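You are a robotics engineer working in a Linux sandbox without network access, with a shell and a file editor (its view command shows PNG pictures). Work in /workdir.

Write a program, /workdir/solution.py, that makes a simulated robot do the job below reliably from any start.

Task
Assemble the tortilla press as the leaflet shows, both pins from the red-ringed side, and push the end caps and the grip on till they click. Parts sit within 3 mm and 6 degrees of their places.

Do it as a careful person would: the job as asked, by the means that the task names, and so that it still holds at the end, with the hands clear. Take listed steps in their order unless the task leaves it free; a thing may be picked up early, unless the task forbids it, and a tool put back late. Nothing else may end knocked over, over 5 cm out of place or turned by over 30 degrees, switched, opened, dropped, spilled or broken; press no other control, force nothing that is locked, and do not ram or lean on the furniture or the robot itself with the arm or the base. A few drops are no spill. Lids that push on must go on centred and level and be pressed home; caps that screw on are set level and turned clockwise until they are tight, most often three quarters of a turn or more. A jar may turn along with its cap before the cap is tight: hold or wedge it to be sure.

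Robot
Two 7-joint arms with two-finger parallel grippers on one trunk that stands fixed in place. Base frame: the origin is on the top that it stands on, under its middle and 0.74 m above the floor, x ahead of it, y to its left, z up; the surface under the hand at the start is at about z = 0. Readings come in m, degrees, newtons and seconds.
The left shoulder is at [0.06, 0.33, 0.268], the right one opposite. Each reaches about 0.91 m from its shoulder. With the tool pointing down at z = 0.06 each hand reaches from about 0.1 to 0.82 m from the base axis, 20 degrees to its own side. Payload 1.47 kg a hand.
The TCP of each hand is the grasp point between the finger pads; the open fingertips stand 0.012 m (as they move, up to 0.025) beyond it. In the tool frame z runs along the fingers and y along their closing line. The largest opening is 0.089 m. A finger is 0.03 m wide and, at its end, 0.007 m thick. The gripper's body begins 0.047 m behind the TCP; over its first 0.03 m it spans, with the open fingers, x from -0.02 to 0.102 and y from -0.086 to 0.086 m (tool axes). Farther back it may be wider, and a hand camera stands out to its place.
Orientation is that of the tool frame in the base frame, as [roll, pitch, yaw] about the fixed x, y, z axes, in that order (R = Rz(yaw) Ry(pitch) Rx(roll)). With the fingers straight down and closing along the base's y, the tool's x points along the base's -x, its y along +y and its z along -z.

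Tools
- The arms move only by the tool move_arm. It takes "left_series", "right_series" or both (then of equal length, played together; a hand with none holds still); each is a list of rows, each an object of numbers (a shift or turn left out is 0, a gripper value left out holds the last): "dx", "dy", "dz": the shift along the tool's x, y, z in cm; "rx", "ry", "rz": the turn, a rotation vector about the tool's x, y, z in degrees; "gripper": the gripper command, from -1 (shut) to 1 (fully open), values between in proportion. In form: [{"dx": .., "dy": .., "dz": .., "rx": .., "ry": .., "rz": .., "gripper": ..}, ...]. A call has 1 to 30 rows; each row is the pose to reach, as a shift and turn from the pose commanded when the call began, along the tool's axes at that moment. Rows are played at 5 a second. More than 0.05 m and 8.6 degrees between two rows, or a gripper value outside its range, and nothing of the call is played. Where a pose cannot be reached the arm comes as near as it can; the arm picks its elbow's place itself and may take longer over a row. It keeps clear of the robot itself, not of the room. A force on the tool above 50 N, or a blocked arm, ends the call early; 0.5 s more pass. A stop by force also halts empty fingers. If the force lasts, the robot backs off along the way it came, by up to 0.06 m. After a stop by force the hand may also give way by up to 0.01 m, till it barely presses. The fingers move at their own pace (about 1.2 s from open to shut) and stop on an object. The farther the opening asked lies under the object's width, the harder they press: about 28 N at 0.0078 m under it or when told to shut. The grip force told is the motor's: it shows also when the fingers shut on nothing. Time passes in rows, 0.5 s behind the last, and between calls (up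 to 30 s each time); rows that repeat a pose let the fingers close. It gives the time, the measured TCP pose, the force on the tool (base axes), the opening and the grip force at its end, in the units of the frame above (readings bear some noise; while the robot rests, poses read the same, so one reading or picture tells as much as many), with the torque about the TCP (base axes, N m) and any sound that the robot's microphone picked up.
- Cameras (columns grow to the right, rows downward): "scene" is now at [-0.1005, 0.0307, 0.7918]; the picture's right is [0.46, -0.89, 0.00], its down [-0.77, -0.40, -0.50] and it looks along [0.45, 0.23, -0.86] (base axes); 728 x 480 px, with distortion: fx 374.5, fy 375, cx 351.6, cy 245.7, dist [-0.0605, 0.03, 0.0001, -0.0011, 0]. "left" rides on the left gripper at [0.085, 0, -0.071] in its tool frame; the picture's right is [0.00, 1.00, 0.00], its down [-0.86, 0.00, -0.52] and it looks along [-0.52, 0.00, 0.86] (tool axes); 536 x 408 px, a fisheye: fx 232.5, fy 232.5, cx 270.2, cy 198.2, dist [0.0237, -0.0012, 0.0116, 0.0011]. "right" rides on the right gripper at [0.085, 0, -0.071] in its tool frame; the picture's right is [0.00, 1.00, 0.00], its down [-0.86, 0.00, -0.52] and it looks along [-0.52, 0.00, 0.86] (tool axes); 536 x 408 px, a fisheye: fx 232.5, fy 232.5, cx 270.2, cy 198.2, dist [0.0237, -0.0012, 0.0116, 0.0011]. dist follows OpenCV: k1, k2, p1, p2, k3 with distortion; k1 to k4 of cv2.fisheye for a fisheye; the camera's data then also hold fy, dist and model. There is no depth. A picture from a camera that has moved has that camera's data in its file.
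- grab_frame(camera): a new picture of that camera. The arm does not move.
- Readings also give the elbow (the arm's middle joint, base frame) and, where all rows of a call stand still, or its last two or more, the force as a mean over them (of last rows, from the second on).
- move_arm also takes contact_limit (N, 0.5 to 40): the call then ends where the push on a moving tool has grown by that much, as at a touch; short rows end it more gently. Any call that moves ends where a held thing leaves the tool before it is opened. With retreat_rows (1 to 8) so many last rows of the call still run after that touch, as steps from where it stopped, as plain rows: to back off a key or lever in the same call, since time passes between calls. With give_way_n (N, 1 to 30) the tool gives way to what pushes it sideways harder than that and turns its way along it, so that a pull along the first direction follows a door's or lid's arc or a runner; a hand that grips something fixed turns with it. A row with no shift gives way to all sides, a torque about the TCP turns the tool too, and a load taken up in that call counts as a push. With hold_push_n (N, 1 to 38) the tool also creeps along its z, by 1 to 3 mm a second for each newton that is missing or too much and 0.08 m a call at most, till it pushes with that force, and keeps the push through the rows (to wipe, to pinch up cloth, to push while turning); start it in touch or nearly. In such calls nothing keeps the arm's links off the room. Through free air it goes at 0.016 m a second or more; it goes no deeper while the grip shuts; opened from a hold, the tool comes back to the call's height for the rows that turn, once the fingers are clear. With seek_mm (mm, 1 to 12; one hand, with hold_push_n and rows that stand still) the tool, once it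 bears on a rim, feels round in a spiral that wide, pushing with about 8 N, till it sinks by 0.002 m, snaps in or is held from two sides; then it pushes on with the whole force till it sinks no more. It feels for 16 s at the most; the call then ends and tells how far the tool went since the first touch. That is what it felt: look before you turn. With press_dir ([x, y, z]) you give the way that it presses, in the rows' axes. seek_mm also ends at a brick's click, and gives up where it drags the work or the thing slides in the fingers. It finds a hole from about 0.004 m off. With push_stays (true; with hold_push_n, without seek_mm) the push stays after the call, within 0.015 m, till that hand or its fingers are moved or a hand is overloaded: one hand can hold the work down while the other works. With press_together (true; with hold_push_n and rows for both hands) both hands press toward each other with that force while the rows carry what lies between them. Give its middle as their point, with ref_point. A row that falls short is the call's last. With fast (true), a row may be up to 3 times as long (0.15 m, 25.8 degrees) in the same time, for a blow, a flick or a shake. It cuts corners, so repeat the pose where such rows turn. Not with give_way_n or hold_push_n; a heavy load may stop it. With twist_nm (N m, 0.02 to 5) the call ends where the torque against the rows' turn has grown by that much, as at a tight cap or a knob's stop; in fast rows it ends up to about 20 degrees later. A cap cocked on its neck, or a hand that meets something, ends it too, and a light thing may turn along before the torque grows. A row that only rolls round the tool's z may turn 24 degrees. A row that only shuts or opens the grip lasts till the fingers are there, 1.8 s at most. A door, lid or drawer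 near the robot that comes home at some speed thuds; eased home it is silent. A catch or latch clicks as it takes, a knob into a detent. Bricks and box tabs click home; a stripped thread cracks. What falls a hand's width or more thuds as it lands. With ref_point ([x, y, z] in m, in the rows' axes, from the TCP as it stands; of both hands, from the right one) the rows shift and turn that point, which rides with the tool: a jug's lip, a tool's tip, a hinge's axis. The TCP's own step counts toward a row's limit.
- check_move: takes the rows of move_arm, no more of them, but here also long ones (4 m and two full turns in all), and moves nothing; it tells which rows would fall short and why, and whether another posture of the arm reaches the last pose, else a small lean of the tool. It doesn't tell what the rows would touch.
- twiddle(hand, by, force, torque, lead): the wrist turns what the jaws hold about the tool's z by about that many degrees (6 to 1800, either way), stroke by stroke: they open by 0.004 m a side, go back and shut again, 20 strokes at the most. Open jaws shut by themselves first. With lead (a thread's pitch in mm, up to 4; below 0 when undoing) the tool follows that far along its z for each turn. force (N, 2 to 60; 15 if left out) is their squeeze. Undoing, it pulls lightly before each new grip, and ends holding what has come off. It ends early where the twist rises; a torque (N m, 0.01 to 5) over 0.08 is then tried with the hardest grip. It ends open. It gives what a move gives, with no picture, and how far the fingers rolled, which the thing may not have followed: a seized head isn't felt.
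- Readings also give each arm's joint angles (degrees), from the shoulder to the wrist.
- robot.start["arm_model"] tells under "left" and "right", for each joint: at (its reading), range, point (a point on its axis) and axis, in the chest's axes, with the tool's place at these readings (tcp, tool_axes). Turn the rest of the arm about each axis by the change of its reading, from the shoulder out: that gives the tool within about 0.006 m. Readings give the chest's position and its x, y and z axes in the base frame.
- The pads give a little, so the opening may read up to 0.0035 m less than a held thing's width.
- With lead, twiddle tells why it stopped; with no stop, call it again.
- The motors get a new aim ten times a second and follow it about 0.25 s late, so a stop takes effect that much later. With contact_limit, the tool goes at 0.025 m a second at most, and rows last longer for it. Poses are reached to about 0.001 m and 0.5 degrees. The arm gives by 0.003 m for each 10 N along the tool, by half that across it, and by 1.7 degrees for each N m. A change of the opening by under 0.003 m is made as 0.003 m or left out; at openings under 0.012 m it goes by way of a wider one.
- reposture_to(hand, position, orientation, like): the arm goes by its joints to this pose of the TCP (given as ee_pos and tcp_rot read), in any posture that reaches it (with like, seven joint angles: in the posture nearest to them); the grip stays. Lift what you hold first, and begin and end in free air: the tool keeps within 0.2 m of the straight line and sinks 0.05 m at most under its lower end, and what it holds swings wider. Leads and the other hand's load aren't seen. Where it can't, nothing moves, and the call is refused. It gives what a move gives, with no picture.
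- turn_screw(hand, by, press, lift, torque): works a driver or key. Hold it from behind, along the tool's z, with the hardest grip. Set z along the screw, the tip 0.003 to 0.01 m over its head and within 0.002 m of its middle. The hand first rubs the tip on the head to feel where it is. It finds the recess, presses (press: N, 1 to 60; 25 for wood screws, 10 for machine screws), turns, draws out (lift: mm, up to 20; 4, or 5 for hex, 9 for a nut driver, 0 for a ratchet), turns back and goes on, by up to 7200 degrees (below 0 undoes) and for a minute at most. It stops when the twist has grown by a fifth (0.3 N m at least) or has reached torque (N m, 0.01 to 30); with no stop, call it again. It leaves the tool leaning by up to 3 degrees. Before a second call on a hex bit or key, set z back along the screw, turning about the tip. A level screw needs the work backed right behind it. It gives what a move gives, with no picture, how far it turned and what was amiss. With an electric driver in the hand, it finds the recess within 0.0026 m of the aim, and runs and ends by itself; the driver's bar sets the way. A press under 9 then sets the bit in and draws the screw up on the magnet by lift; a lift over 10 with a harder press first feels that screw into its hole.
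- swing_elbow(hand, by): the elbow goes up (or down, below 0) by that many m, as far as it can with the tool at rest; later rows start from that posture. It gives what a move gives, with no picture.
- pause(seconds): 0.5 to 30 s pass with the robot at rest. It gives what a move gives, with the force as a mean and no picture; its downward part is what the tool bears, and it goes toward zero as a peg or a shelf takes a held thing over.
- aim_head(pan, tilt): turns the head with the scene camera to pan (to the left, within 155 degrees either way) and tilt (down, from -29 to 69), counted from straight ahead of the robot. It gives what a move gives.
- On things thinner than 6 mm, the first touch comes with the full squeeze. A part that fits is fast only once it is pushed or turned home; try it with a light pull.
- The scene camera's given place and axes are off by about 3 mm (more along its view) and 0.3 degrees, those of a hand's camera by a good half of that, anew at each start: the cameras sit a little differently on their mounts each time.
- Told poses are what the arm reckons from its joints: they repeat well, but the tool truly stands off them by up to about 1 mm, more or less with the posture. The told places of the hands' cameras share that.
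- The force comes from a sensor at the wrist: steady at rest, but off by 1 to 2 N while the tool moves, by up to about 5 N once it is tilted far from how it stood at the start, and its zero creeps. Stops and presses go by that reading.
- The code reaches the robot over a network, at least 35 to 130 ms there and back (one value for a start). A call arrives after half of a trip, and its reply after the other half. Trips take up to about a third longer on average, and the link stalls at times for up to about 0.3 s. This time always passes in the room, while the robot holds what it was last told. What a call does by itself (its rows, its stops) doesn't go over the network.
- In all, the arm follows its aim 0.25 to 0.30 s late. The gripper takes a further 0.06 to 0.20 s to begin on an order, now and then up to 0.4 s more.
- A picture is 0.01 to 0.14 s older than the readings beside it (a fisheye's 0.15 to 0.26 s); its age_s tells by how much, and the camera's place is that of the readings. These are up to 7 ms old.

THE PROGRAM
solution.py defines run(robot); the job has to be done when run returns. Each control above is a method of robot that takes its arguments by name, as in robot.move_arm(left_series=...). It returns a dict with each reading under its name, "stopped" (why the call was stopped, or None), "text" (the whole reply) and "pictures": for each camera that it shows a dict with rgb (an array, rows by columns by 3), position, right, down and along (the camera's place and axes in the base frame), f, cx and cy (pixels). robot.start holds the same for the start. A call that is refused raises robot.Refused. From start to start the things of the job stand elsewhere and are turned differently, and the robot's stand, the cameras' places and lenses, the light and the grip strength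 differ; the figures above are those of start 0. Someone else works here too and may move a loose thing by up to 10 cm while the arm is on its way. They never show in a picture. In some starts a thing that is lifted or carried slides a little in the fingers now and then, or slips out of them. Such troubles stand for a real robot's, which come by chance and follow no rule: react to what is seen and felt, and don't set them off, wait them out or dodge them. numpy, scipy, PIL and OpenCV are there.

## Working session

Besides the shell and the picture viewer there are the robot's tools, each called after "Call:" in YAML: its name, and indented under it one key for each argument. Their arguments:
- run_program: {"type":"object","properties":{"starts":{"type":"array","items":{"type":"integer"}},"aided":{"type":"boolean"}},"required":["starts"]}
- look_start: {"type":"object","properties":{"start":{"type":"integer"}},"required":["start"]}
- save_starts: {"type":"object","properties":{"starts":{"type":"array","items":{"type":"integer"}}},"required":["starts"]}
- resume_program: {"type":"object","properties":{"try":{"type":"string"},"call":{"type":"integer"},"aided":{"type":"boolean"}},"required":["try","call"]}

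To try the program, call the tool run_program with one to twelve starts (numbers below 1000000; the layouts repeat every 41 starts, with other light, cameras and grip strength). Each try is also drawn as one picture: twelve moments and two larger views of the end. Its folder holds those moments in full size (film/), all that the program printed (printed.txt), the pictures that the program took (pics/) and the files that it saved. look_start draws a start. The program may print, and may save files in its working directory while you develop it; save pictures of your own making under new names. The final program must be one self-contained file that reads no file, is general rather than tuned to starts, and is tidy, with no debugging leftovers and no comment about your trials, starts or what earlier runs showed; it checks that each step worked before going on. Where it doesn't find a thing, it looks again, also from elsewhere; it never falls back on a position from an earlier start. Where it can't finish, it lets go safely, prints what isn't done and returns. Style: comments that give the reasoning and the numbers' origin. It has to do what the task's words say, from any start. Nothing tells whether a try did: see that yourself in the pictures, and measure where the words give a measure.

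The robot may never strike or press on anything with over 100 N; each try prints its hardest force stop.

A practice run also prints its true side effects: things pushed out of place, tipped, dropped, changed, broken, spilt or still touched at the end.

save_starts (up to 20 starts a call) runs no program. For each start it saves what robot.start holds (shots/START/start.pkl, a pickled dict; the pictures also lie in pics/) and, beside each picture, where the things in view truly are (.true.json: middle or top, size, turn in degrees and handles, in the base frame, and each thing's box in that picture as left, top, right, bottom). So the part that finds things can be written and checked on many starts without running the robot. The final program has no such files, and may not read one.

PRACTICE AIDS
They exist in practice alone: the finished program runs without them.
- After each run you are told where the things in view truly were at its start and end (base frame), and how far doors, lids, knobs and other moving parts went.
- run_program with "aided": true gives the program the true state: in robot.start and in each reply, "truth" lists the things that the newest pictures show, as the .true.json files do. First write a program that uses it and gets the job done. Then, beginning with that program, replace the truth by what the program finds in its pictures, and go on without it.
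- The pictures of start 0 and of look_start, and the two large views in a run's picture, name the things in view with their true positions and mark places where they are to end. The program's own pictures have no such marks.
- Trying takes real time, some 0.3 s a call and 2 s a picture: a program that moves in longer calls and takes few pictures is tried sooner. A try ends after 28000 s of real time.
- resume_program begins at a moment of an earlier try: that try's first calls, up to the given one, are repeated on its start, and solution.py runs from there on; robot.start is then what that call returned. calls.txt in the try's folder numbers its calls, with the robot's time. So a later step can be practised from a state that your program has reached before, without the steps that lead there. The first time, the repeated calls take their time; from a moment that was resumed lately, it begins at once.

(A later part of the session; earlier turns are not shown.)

View /tmp/m.png

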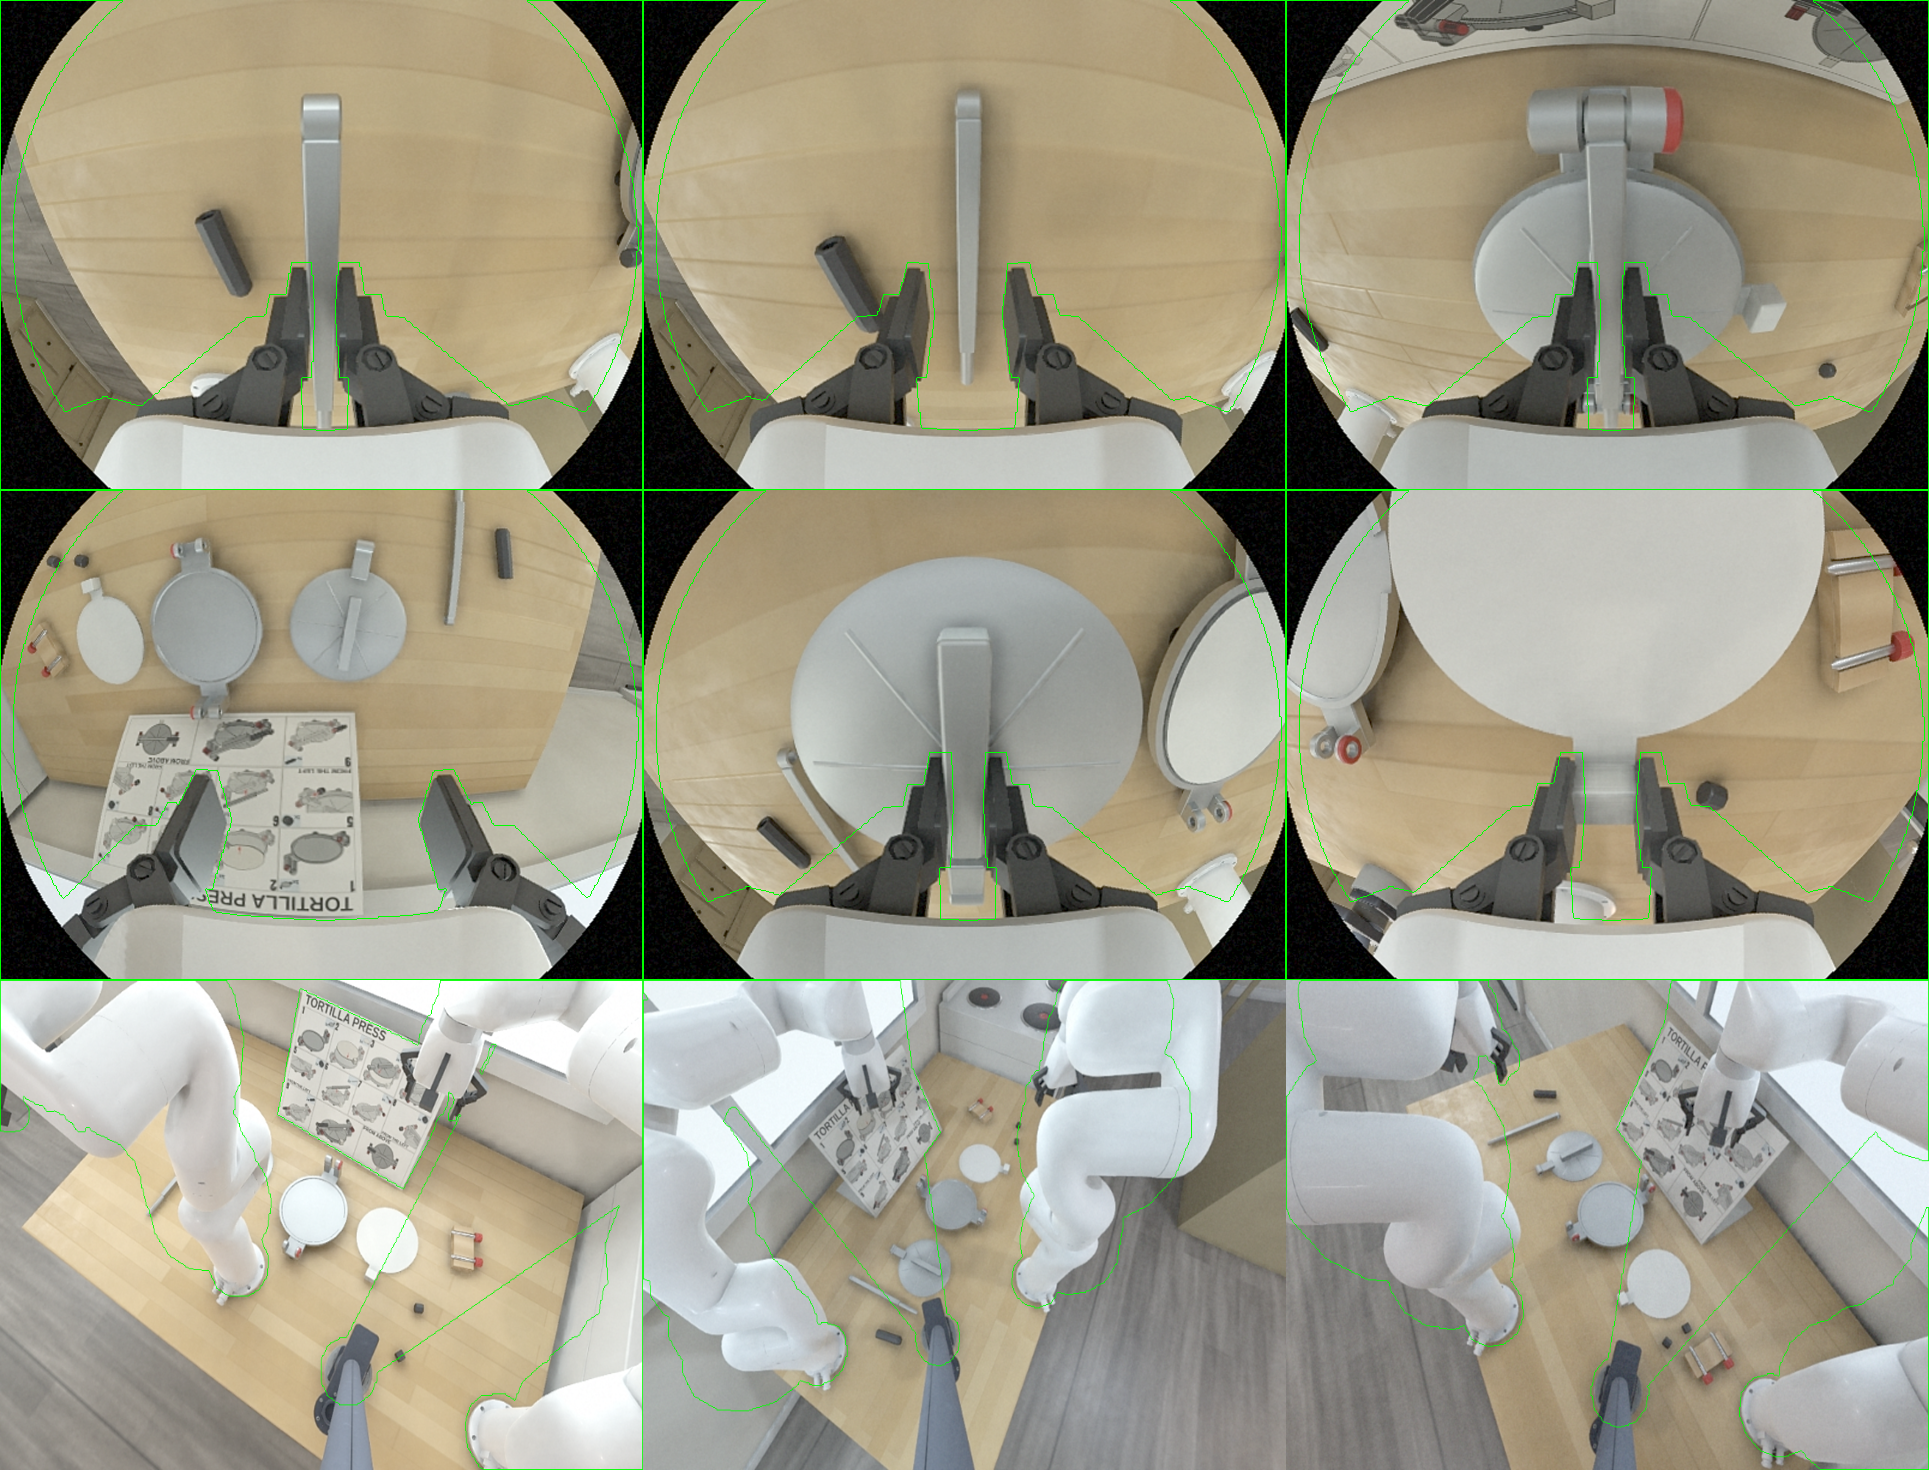

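```bash
cd /workdir; ls; ls src tools exp; wc -l src/*.py
```

```text
exp
layouts.txt
pics
runs
shots
solution.py
src
start0
tools
exp:
arm0.py
e1.py
e2.py
e3.py
e4.py
e5.py
e6.py
e7.py
lib0.py

src:
a_geom.py
b_solids.py
c_parts.py
d_camera.py
f_body.py

tools:
cam.py
dev.py
layouts.py
meas.py
mont.py
plotlay.py
recorder.py
truth.py
   96 src/a_geom.py
  114 src/b_solids.py
   52 src/c_parts.py
  173 src/d_camera.py
   97 src/f_body.py
  532 total
```

```bash
cd /workdir; cat src/a_geom.py src/b_solids.py src/c_parts.py
```

```text
import functools
import itertools

import cv2
import numpy as np
from scipy import ndimage
from scipy.spatial.transform import Rotation

MM = 0.001


# ----------------------------------------------------------------------------
# Poses (4 x 4 matrices; metres and degrees)
# ----------------------------------------------------------------------------

def pose(p=(0, 0, 0), rot=None):
    T = np.eye(4)
    T[:3, 3] = p
    if rot is not None:
        T[:3, :3] = rot
    return T


def shift(x=0.0, y=0.0, z=0.0):
    return pose((x, y, z))


def turn(axis, degrees):
    c, s = np.cos(np.radians(degrees)), np.sin(np.radians(degrees))
    i, j = {"x": (1, 2), "y": (2, 0), "z": (0, 1)}[axis]
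    T = np.eye(4)
    T[i, i] = T[j, j] = c
    T[i, j], T[j, i] = -s, s
    return T


def flat(x, y, yaw, z=0.0):
    return shift(x, y, z) @ turn("z", yaw)


def inv(T):
    return pose(-T[:3, :3].T @ T[:3, 3], T[:3, :3].T)


def apply(T, points):
    return np.asarray(points, float) @ T[:3, :3].T + T[:3, 3]


def rotvec(R):
    return Rotation.from_matrix(R[:3, :3]).as_rotvec()


def from_rotvec(v):
    return Rotation.from_rotvec(v).as_matrix()


def unit(v):
    v = np.asarray(v, float)
    return v / np.maximum(np.linalg.norm(v, axis=-1, keepdims=True), 1e-12)


def dot(a, b):
    return np.sum(a * b, -1, keepdims=True)


def across(v, axis):
    """The part of v at right angles to a unit axis."""
    return v - dot(v, axis) * axis


def wrap(degrees):
    return (degrees + 180.0) % 360.0 - 180.0


def heading(v):
    return float(np.degrees(np.arctan2(v[1], v[0])))


def yaw_of(T):
    return heading(T[:3, 0])


def gap(A, B):
    """Distance (m) and angle (degrees) between two poses."""
    cos = (np.trace(A[:3, :3].T @ B[:3, :3]) - 1) / 2
    return float(np.linalg.norm(A[:3, 3] - B[:3, 3])), float(np.degrees(np.arccos(np.clip(cos, -1, 1))))


def blend(A, B, share):
    return pose(A[:3, 3] + share * (B[:3, 3] - A[:3, 3]),
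                A[:3, :3] @ from_rotvec(share * rotvec(A[:3, :3].T @ B[:3, :3])))


def moved(T, by):
    """T shifted along the axes it is given in."""
    return pose(T[:3, 3] + np.asarray(by, float), T[:3, :3])


# ----------------------------------------------------------------------------
# Shapes: each thing is a set of convex solids, with sample points on their edges
# ----------------------------------------------------------------------------

class Solid:
    """A convex solid spanned by rings of corners (mm), all of equal count."""

    def __init__(self, rings, tone, creases=True):
        rings = np.asarray(rings, float) * MM
        count, sides = rings.shape[:2]
        self.tone, self.corners = tone, rings.reshape(-1, 3)
        self.middle = self.corners.mean(0)
        self.radius = np.linalg.norm(self.corners - self.middle, axis=1).max()
        ahead = np.roll(rings, -1, axis=1)

        def outward(normal, point):
            return unit(normal) * np.sign(np.sum(normal * (point - self.middle), -1, keepdims=True))

        wall = outward(np.cross(ahead[:-1] - rings[:-1], rings[1:] - rings[:-1]), rings[:-1])
        ends = [outward(np.cross(r[1] - r[0], r[2] - r[1]), r[0]) for r in (rings[0], rings[-1])]
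        self.normals = np.vstack([wall.reshape(-1, 3), ends])
        self.offsets = np.sum(self.normals * np.vstack([rings[:-1].reshape(-1, 3), rings[0, 0], rings[-1, 0]]), 1)
        faces = np.concatenate([np.tile(ends[0], (1, sides, 1)), wall, np.tile(ends[1], (1, sides, 1))])
        edges = [(rings[k, i], ahead[k, i], faces[k, i], faces[k + 1, i]) for k in range(count) for i in range(sides)]
        edges += [(rings[k, i], rings[k + 1, i], wall[k, i - 1], wall[k, i])
                  for k in range(count - 1) for i in range(sides)]
        # Faces that meet at under 60 degrees show no edge of their own, only an outline.
        self.edges = [(a, b, m, n, creases and m @ n < 0.5) for a, b, m, n in edges]


def box(xs, ys, zs, tone, creases=True):
    return Solid([[(xs[0], ys[0], z), (xs[1], ys[0], z), (xs[1], ys[1], z), (xs[0], ys[1], z)] for z in zs],
                 tone, creases)


def ring(axis, centre, place, radius, sides):
    angle = (np.arange(sides) + 0.5) * 2 * np.pi / sides
    k = "xyz".index(axis)
    points = np.tile(np.asarray(centre, float), (sides, 1))
    points[:, k] += place
    points[:, (k + 1) % 3] += radius * np.cos(angle)
    points[:, (k + 2) % 3] += radius * np.sin(angle)
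    return points


def lathe(axis, centre, profile, tone, sides=24, creases=True):
    """A solid of revolution; profile lists (place along the axis, radius)."""
    return Solid([ring(axis, centre, s, r, sides) for s, r in profile], tone, creases)


def mark(points, normal, closed=False):
    """Edges along points (mm) on a face with that normal: a recess, a hole's mouth."""
    points, normal = np.asarray(points, float) * MM, unit(normal)
    return [(a, b, normal, normal, True) for a, b in zip(points if closed else points[:-1], np.roll(points, -1, 0))]


class Shape:
    def __init__(self, solids, marks=(), spacing=1.5):
        self.solids = solids
        rows = []
        for k, edges in enumerate([solid.edges for solid in solids] + [marks]):
            for a, b, m, n, crease in edges:
                length = np.linalg.norm(b - a)
                count = max(1, int(round(length / (spacing * MM))))
                rows += [(*(a + (b - a) * (i + 0.5) / count), *((b - a) / length), *m, *n, crease, k, length / count)
                         for i in range(count)]
        rows = np.array(rows)
        # Edges that lie on or inside another solid of the same thing can't be seen.
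        seen = np.ones(len(rows), bool)
        for k, solid in enumerate(solids):
            outside = (rows[:, :3] @ solid.normals.T - solid.offsets).max(1) > 0.1 * MM
            seen &= outside | (rows[:, 13] == k) | (rows[:, 13] == len(solids))
        rows = rows[seen]
        self.points, self.tangents, self.left, self.right = (rows[:, i:i + 3] for i in (0, 3, 6, 9))
        self.crease, self.owner, self.length = rows[:, 12] > 0, rows[:, 13].astype(int), rows[:, 14]
        self.corners = np.vstack([s.corners for s in solids] or [self.points])
        self.low, self.high = self.corners.min(0), self.corners.max(0)
        # A thinner set of points, one in each cell of 12 mm, stands for the shape when it is carried.
        self.hull = self.points[np.unique(np.round(self.points / (12 * MM)), axis=0, return_index=True)[1]]

    def distance(self, points, within):
        """How far the points are from the shape at least; close to the truth if less than `within`."""
        result = np.linalg.norm(points - np.clip(points, self.low, self.high), axis=1)
        near = result < within
        if near.any():
            faces = np.min([(points[near] @ s.normals.T - s.offsets).max(1) for s in self.solids], 0)
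            result[near] = np.where(faces < 0, faces, np.maximum(faces, result[near]))
        return result

    def hides(self, eye, points, skin=0.2 * MM):
        """Which points the shape hides from the eye (all in the shape's frame)."""
        hidden = np.zeros(len(points), bool)
        rays = points - eye
        for solid in self.solids:
            share = np.clip(rays @ (solid.middle - eye) / np.sum(rays * rays, 1), 0, 1)
            near = np.flatnonzero(np.linalg.norm(eye + share[:, None] * rays - solid.middle, axis=1) < solid.radius)
            if len(near):
                slope = rays[near] @ solid.normals.T
                room = solid.offsets - skin - solid.normals @ eye
                cross = room / np.where(np.abs(slope) < 1e-12, 1e-12, slope)
                enter = np.where(slope < 0, cross, 0).max(1)
                leave = np.where(slope >= 0, cross, 1).min(1)
                hidden[near[enter < np.minimum(leave, 1)]] = True
        return hidden

    def edges_from(self, eye):
        """The edge samples that show from the eye, and which of them are outline."""
        to_eye = eye - self.points
        left, right = np.sum(self.left * to_eye, 1) > 0, np.sum(self.right * to_eye, 1) > 0
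        index = np.flatnonzero((left != right) | (self.crease & left))
        index = index[~self.hides(eye, self.points[index])]
        return index, (left != right)[index]


# ----------------------------------------------------------------------------
# The parts (mm, measured by fitting these shapes to close pictures)
# The press's frame: origin on the table under the dish's middle, x to the red rings,
# y to the tall ears. Pins, caps and the grip have their x along their axis.
# ----------------------------------------------------------------------------

HINGE = (0, -115, 38)       # middle of the plate's hinge
PIVOT = (0, 115, 61)        # middle of the lever's hinge


def mouths(centre, faces, radius):
    return [e for x, side in faces for e in mark(ring("x", centre, x, radius, 16), (side, 0, 0), True)]


def base_shape():
    solids = [lathe("z", (0, 0, 0), [(15.5, 88), (25.5, 88)], "metal", 72),
              box((-22, 22), (-124.8, 124.8), (11.5, 22), "metal")]
    arc = np.radians(np.linspace(12, 348, 60))
    marks = mark(np.c_[80.2 * np.cos(arc), 80.2 * np.sin(arc), np.full(60, 25.5)], (0, 0, 1))
    for centre, inner in ((HINGE, 13), (PIVOT, 7)):
        _, y, z = centre
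        solids += [lathe("x", centre, [(-22, 9.7), (-21, 10.7), (-inner - 1, 10.7), (-inner, 9.7)], "metal"),
                   lathe("x", centre, [(inner, 9.7), (inner + 1, 10.7), (19, 10.7)], "metal"),
                   lathe("x", centre, [(19, 10.6), (21.7, 10.6), (22.7, 9.6)], "red")]
        solids += [box((s * inner, s * 22), (y - 9.7, y + 9.7), (22, z - 4.6), "metal") for s in (1, -1)]
        marks += mouths(centre, ((22.7, 1), (-22, -1), (inner, -1), (-inner, 1)), 6)
    return Shape(solids, marks, 2.0)


BASE = base_shape()
LINER = Shape([lathe("z", (0, 0, 0), [(0, 79.6), (3, 79.6)], "white", 72),
               box((70, 93), (-13, 13), (0, 3), "white"),
               box((92.3, 112.1), (-12.8, 12.8), (0, 20.5), "white")], (), 2.0)
PLATE = Shape([lathe("z", (0, 0, 0), [(0, 83.8), (4, 83.8)], "metal", 72),
               box((-7, 7), (-44.4, 59.3), (4, 25), "metal"),
               box((-11.3, 11.3), (-109, -70.2), (2.5, 14.6), "metal"),
               lathe("x", (0, -114.6, 11.5), [(-11.3, 8.6), (-10.3, 9.6), (10.3, 9.6), (11.3, 8.6)], "metal")],
              (), 2.0)
LEVER = Shape([box((-5.7, 5.7), (-173.8, -5), (-7.5, 7.5), "metal"),
               lathe("x", (0, 0, 0), [(-5.7, 7.4), (-4.9, 8.2), (4.9, 8.2), (5.7, 7.4)], "metal"),
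               lathe("y", (0, 0, 0), [(-234, 3.5), (-229.5, 5.5), (-173.8, 5.5)], "metal")],
              mouths((0, 0, 0), ((5.7, 1), (-5.7, -1)), 5), 2.0)
PIN = Shape([lathe("x", (0, 0, 0), [(0, 10), (16, 10), (17, 9)], "red"),
             lathe("x", (0, 0, 0), [(-60, 1.2), (-54, 3.7), (0, 3.7)], "metal")], (), 1.5)
CAP = Shape([lathe("x", (0, 0, 0), [(-18, 8.2), (-16, 10.2), (0, 10.2)], "black", 24, False)], (), 1.0)
GRIP = Shape([lathe("x", (0, 0, 0), [(-74.8, 7.3), (-68.5, 11.2), (0, 11.2)], "black", 24, False)], (), 1.5)

# The leaflet leans back on a stand; its origin is under its middle, with y pointing away from its face.
LEAFLET = Shape([Solid([[(x, -96.5, 0), (x, 96.5, 0), (x, 40, 265), (x, 36, 265)] for x in (-210, 210)], "white")],
                (), 6.0)
```

```bash
cd /workdir; cat src/d_camera.py src/f_body.py
```

```text
# ----------------------------------------------------------------------------
# Pictures, and fitting a shape's edges to them
# ----------------------------------------------------------------------------

class Picture:
    def __init__(self, data, frame=None):
        self.rgb = np.ascontiguousarray(data["rgb"])
        self.height, self.width = self.rgb.shape[:2]
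        self.fisheye = data["model"] == "fisheye"
        self.focal = np.array([data["f"], data["fy"]], float)
        self.centre = np.array([data["cx"], data["cy"]], float)
        self.dist = np.array(data["dist"], float)
        axes = Rotation.from_matrix(np.array([data[k] for k in ("right", "down", "along")], float).T).as_matrix()
        self.frame = pose(data["position"], axes) if frame is None else frame
        self.blind = np.zeros((self.height, self.width), bool)
        self.screens = []       # (shape, pose) of things that may stand in front of others
        # Brightness and two colour differences. The latter count double: grey metal and
        # wood are often equally bright, and shadows have no colour edge.
        mix = np.array([[0.33, 0.34, 0.33], [1.0, 0.0, -1.0], [0.6, -1.2, 0.6]], np.float32)
        self.tones = cv2.GaussianBlur(self.rgb.astype(np.float32) @ mix.T, (0, 0), 0.6)
        if self.fisheye:
            rows, columns = np.ogrid[:self.height, :self.width]
            self.blind |= np.hypot(columns - self.centre[0], rows - self.centre[1]) > 260

    def colours(self):
        """Per pixel, from 0 to 1: not wood, red, black. The wood itself serves as the white card:
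        its yellowness lies about 0.5 above that of all the parts, whatever the light."""
        r, g, b = cv2.split(cv2.GaussianBlur(self.rgb.astype(np.float32), (0, 0), 0.7) + 4)
        yellow, red, light = np.log((r + g) / (2 * b)), np.log(r / g), (r + g + b) / 3
        wood = (yellow > 0.36) & (red < 0.5) & (light > 35) & ~self.blind
        if not wood.any():
            wood = ~self.blind
        red = np.clip((red - np.median(red[wood]) - 0.2) / 0.3, 0, 1)
        grey = np.clip((np.median(yellow[wood]) - 0.15 - yellow) / 0.2, 0, 1)
        dark = np.clip((0.62 - light / np.median(light[wood])) / 0.2, 0, 1)
        return cv2.merge([np.maximum(grey, red), red, dark * np.minimum(2 * grey, 1) * (1 - red)])

    def cover(self, bodies, margin=2):
        """Marks as blind what convex bodies (each given by points) cover."""
        mask = np.zeros((self.height, self.width), np.uint8)
        for points in bodies:
            if ((points - self.frame[:3, 3]) @ self.frame[:3, 2] > 0).any():
                cv2.fillConvexPoly(mask, cv2.convexHull(np.round(self.project(points)).astype(np.int32)), 1)
        self.blind |= cv2.dilate(mask, np.ones((2 * margin + 1,) * 2, np.uint8)) > 0

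    def cover_balls(self, middles, radii):
        eye, rims = self.frame[:3, 3], []
        angles = np.linspace(0, 2 * np.pi, 16, endpoint=False)[:, None]
        for middle, radius in zip(middles, radii):
            ray = unit(middle - eye)
            spread = np.arcsin(min(radius / np.linalg.norm(middle - eye), 0.8))
            if np.arccos(ray @ self.frame[:3, 2]) - spread < 1.15:
                u = unit(np.cross(ray, self.frame[:3, 0] + 0.37 * self.frame[:3, 1]))
                rims.append(eye + ray + np.tan(spread) * (np.cos(angles) * u + np.sin(angles) * np.cross(ray, u)))
        self.cover(rims)

    def project(self, points):
        x, y, z = np.moveaxis((points - self.frame[:3, 3]) @ self.frame[:3, :3], -1, 0)
        k = self.dist
        if self.fisheye:
            r = np.maximum(np.hypot(x, y), 1e-12)
            t = np.minimum(np.arctan2(r, z), 1.6)
            t2 = t * t
            s = t * (1 + t2 * (k[0] + t2 * (k[1] + t2 * (k[2] + t2 * k[3])))) / r
            return np.stack([x * s, y * s], -1) * self.focal + self.centre
        z = np.maximum(z, 0.3 * np.hypot(x, y) + 1e-9)
        x, y = x / z, y / z
        r2 = x * x + y * y
        s = 1 + r2 * (k[0] + r2 * (k[1] + r2 * k[4]))
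        return np.stack([x * s + 2 * k[2] * x * y + k[3] * (r2 + 2 * x * x),
                         y * s + k[2] * (r2 + 2 * y * y) + 2 * k[3] * x * y], -1) * self.focal + self.centre

    def shows(self, pixels, border=3):
        u, v = np.round(np.moveaxis(pixels, -1, 0)).astype(int)
        inside = (u >= border) & (v >= border) & (u < self.width - border) & (v < self.height - border)
        return inside & ~self.blind[np.clip(v, 0, self.height - 1), np.clip(u, 0, self.width - 1)]

    @staticmethod
    def sample(image, pixels):
        grid = pixels.reshape(len(pixels), -1, 2).astype(np.float32)
        values = cv2.remap(image, grid, None, cv2.INTER_LINEAR, borderMode=cv2.BORDER_REPLICATE)
        return values.reshape(pixels.shape[:-1] + image.shape[2:])


class Edges:
    """The edges of a shape at pose T that show in a picture, with the picture's edges near each."""

    def __init__(self, picture, shape, T, reach):
        self.picture = picture
        eye = picture.frame[:3, 3]
        index, outline = shape.edges_from(apply(inv(T), eye))
        points = apply(T, shape.points[index])
        pixels = picture.project(points)
        along = picture.project(points + 1e-4 * shape.tangents[index] @ T[:3, :3].T) - pixels
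        keep = picture.shows(pixels)
        for other, place in picture.screens:
            if other is not shape or gap(place, T)[0] > 0.015:
                keep &= ~other.hides(apply(inv(place), eye), apply(inv(place), points), skin=-0.6 * MM)
        self.index, self.pixels, along = index[keep], pixels[keep], along[keep]
        self.points = shape.points[self.index]
        # A sample counts by the picture length it stands for, up to 3 pixels.
        span = np.linalg.norm(along, axis=1) / 1e-4 * shape.length[self.index]
        self.weight = np.minimum(span / 3, 1) * np.where(outline[keep], 1.0, 0.6)
        along = unit(along)
        self.normals = np.stack([-along[:, 1], along[:, 0]], 1)
        self.offsets = self.strength = np.zeros((len(self.index), 1))
        if len(self.index):
            self.search(along, reach)

    def search(self, along, reach):
        steps = np.arange(-2 * reach - 2, 2 * reach + 3) * 0.5
        grid = (self.pixels[:, None, None] + steps[None, :, None, None] * self.normals[:, None, None]
                + np.array([-1.0, 0.0, 1.0])[None, None, :, None] * along[:, None, None])
        profile = self.picture.sample(self.picture.tones, grid).mean(2)
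        slope = np.linalg.norm(profile[:, 2:] - profile[:, :-2], axis=2)
        slope /= 20 + 0.8 * profile[:, 1:-1, 0].mean(1, keepdims=True)
        a, b, c = slope[:, :-2], slope[:, 1:-1], slope[:, 2:]
        peaks = np.where((b > a) & (b >= c), b, 0)
        places = steps[2:-2] + 0.25 * (c - a) / np.maximum(2 * b - a - c, 1e-9) * (peaks > 0)
        best = np.argsort(-peaks, axis=1)[:, :4]
        self.offsets = np.take_along_axis(places, best, 1)
        # Grain and the seams of the wood stay under 2 % a pixel; 12 % is a clear edge.
        self.strength = np.clip((np.take_along_axis(peaks, best, 1) - 0.02) / 0.10, 0, 1.5)

    def miss(self, T):
        return np.sum((self.picture.project(apply(T, self.points)) - self.pixels) * self.normals, 1)

    def pull(self, T, blur):
        """Per sample: how far (pixels) the nearby edges pull, how surely, and how well one matches."""
        away = self.offsets - self.miss(T)[:, None]
        match = self.strength * np.exp(-0.5 * (away / blur) ** 2)
        total = match.sum(1)
        return np.sum(match * away, 1) / np.maximum(total, 1e-9), self.weight * total / (total + 0.15), total


def nudge(T, step):
    """T shifted by step[:3] and turned about its own origin by step[3:] (radians, outer axes)."""
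    return pose(T[:3, 3] + step[:3], from_rotvec(step[3:]) @ T[:3, :3])


class Fit:
    """The pose near T at which a shape's edges match the pictures best.

    spread tells how far the pose may be off along and about each axis of `axes` (mm, degrees;
    0 holds it). score is the share of the expected edges that were found, count their amount."""

    def __init__(self, shape, T, pictures, spread, reach=8, axes=None):
        axes = np.eye(3) if axes is None else axes[:3, :3]
        spread = np.array(spread, float) * ([MM] * 3 + [np.pi / 180] * 3)
        basis = (np.kron(np.eye(2), axes) * spread)[:, spread > 0]
        start, x = T, np.zeros(basis.shape[1])
        blurs = [b for b in (8, 5, 3, 2) if b <= reach / 2] + [1.2, 0.7]
        for blur in blurs:
            seen = [Edges(p, shape, T, int(max(3, 2.2 * blur))) for p in pictures]
            for _ in range(4):
                normal, push = np.eye(len(x)), -x
                for edges in seen:
                    away, weight, _ = edges.pull(T, blur)
                    here = edges.miss(T)
                    slope = np.stack([edges.miss(nudge(start, basis @ (x + d))) - here
                                      for d in 1e-3 * np.eye(len(x))], 1) / 1e-3
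                    # Neighbouring samples err alike, so each counts as if it were 2 pixels off.
                    weighted = slope.T * weight / max(blur, 2.0) ** 2
                    normal, push = normal + weighted @ slope, push + weighted @ away
                x = x + np.linalg.solve(normal, push)
                T = nudge(start, basis @ x)
        self.pose = T
        seen = [Edges(p, shape, T, 3) for p in pictures]
        self.count = sum(e.weight.sum() for e in seen)
        self.score = sum(e.weight @ np.minimum(e.pull(T, 0.9)[2], 1) for e in seen) / max(self.count, 1e-9)


# ----------------------------------------------------------------------------
# The robot's own body (lengths from its arm_model; girths from its pictures, rounded up)
# ----------------------------------------------------------------------------

SHOULDER = {"left": np.array([0.06, 0.33, 0.268]), "right": np.array([0.06, -0.33, 0.268])}
UP = np.array([0.0, 0.0, 1.0])
OPEN = 0.0889               # the widest opening
UPPER_ARM, FOREARM = 0.2977, 0.3512
FOREARM_KINK = np.radians(12.75)    # between the forearm's tube and the line from elbow to wrist
COLUMN = Shape([lathe("z", (0, 0, 0), [(0, 66), (20, 66)], "white", 12),
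                lathe("z", (0, 0, 0), [(20, 50), (190, 50)], "white", 12),
                lathe("z", (0, 0, 0), [(190, 60), (230, 72), (330, 72)], "white", 12)], (), 50)
POLE = Shape([lathe("z", (0, 0, 0), [(0, 56), (40, 56)], "black", 12),
              box((-30, 65), (-25, 25), (0, 110), "black"),
              lathe("z", (0, 0, 0), [(40, 30), (800, 30)], "black", 12)], (), 50)


def fingertip(opening):
    """How far the fingertips stand beyond the TCP: they swing on links of 55 mm."""
    return np.sqrt(0.055 ** 2 - (opening / 2 - 0.009) ** 2) - 0.030


def upright(p, yaw, lean=0.0):
    """A tool pose with the fingers down and the camera towards yaw; leaning lowers the camera."""
    return pose(p) @ turn("z", yaw) @ turn("y", lean) @ turn("x", 180)


def hand_balls(opening):
    """Balls (x, y, z, radius) that fill the hand, in the tool frame. The fingers' come first."""
    h, t = opening / 2 / MM, fingertip(opening) / MM
    half = [(x, h + 4, t - back, 4.5) for x in (-11, 0, 11) for back in (4, 13, 24)]
    half += [(x, h + 9, t - 23, 8) for x in (-6, 6)]
    half += [(0, h + 20, t - 44, 22), (0, h / 2 + 28, t / 2 - 60, 25), (0, 15, -84, 42), (0, 12, -115, 45)]
    balls = [(x, s * y, z, r) for x, y, z, r in half for s in (1, -1)]
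    balls += [(82, 0, -72, 28), (62, 0, -105, 28), (45, 0, -135, 28), (0, 0, -155, 50), (0, 0, -200, 50),
              (0, 0, -247, 52)]
    return np.array(balls) * MM


def hand_outline(opening):
    """Convex pieces (points in the tool frame) of what a hand's camera sees of its own hand."""
    h, t = opening / 2 / MM, fingertip(opening) / MM
    pad = [(x, h + y, t - back) for x in (-15, 15) for y in (0, 8) for back in (0, 36)]
    back = [(x, h + y, t - back) for x in (-12, 12) for y in (4, 15) for back in (17, 40)]
    knuckle = [(x, h + y, t - back) for x in (-16, 16) for y, back in ((4, 36), (8, 31), (20, 33), (4, 50))]
    link = knuckle + [(x, y, -62) for x in (-16, 16) for y in (h / 2 + 4, 58 + h / 2)]
    pieces = [np.array(piece) * (1, s, 1) for piece in (pad, back, link) for s in (1, -1)]
    pieces += [np.array([(x, y, z) for x, z in ((20, -47), (60, -90)) for y in (k, k + 20)])
               for k in range(-60, 60, 20)]
    return [piece * MM for piece in pieces]


FINGER_BALLS, HAND_BALLS = 26, len(hand_balls(OPEN))


class Posture:
    """An arm at one or more tool poses. Unless its place is given, the elbow stands as high as it can."""

    def __init__(self, side, poses, opening=OPEN, elbow=None):
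        self.poses = np.reshape(poses, (-1, 4, 4))
        self.shoulder, self.opening = SHOULDER[side], opening
        x, z, tcp = self.poses[:, :3, 0], self.poses[:, :3, 2], self.poses[:, :3, 3]
        # The wrist's middle lies 247 mm behind the TCP and 76 mm aside, towards the elbow.
        top = tcp - 0.247 * z
        out = unit(across((top - self.shoulder) * (1, 1, 0), z))
        for _ in range(3):
            self.wrist = top - 0.076 * out
            line = unit(self.wrist - self.shoulder)
            span = dot(self.wrist - self.shoulder, line)
            cos = np.clip((UPPER_ARM ** 2 + span ** 2 - FOREARM ** 2) / (2 * UPPER_ARM * span), -1, 1)
            self.elbow = self.shoulder + UPPER_ARM * (cos * line + np.sqrt(1 - cos ** 2) * unit(across(UP, line)))
            if elbow is not None:
                self.elbow = np.tile(elbow, (len(z), 1))
            self.tube = unit(self.wrist - self.elbow)
            outer = unit(across(self.elbow - self.shoulder, self.tube))
            self.tube = np.cos(FOREARM_KINK) * self.tube - np.sin(FOREARM_KINK) * outer
            bent = across(self.tube, z)
            out = unit(bent) * np.where(dot(bent, out) < 0, -1, 1)
        self.span = span[:, 0]
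        self.bend = np.degrees(np.arctan2(dot(self.tube, out), dot(self.tube, z)))[:, 0]
        self.roll = np.degrees(np.arctan2(dot(np.cross(x, out), z), dot(x, out)))[:, 0]

    def slack(self):
        """How far (m) each pose is inside the reach. The arm stretches to 0.649 m and folds to 0.132 m
        from shoulder to wrist, and a wrist that is nearly straight would spin round."""
        return np.minimum(np.minimum(0.640 - self.span, self.span - 0.150), (self.bend - 10) * 0.004)

    def balls(self):
        """Middles (poses x balls x 3) and radii, from the fingers to the upper arm."""
        hand = hand_balls(self.opening)
        middles = hand[:, :3] @ self.poses[:, :3, :3].transpose(0, 2, 1) + self.poses[:, None, :3, 3]
        links = [self.wrist - back * self.tube for back in (0, 0.07, 0.14, 0.21, 0.28)]
        links += [self.shoulder + share * (self.elbow - self.shoulder) for share in (1, 0.75, 0.5, 0.25, 0)]
        radii = [0.06, 0.06, 0.055, 0.055, 0.065, 0.09, 0.07, 0.07, 0.085, 0.10]
        return np.concatenate([middles, np.stack(links, 1)], 1), np.r_[hand[:, 3], radii]
```

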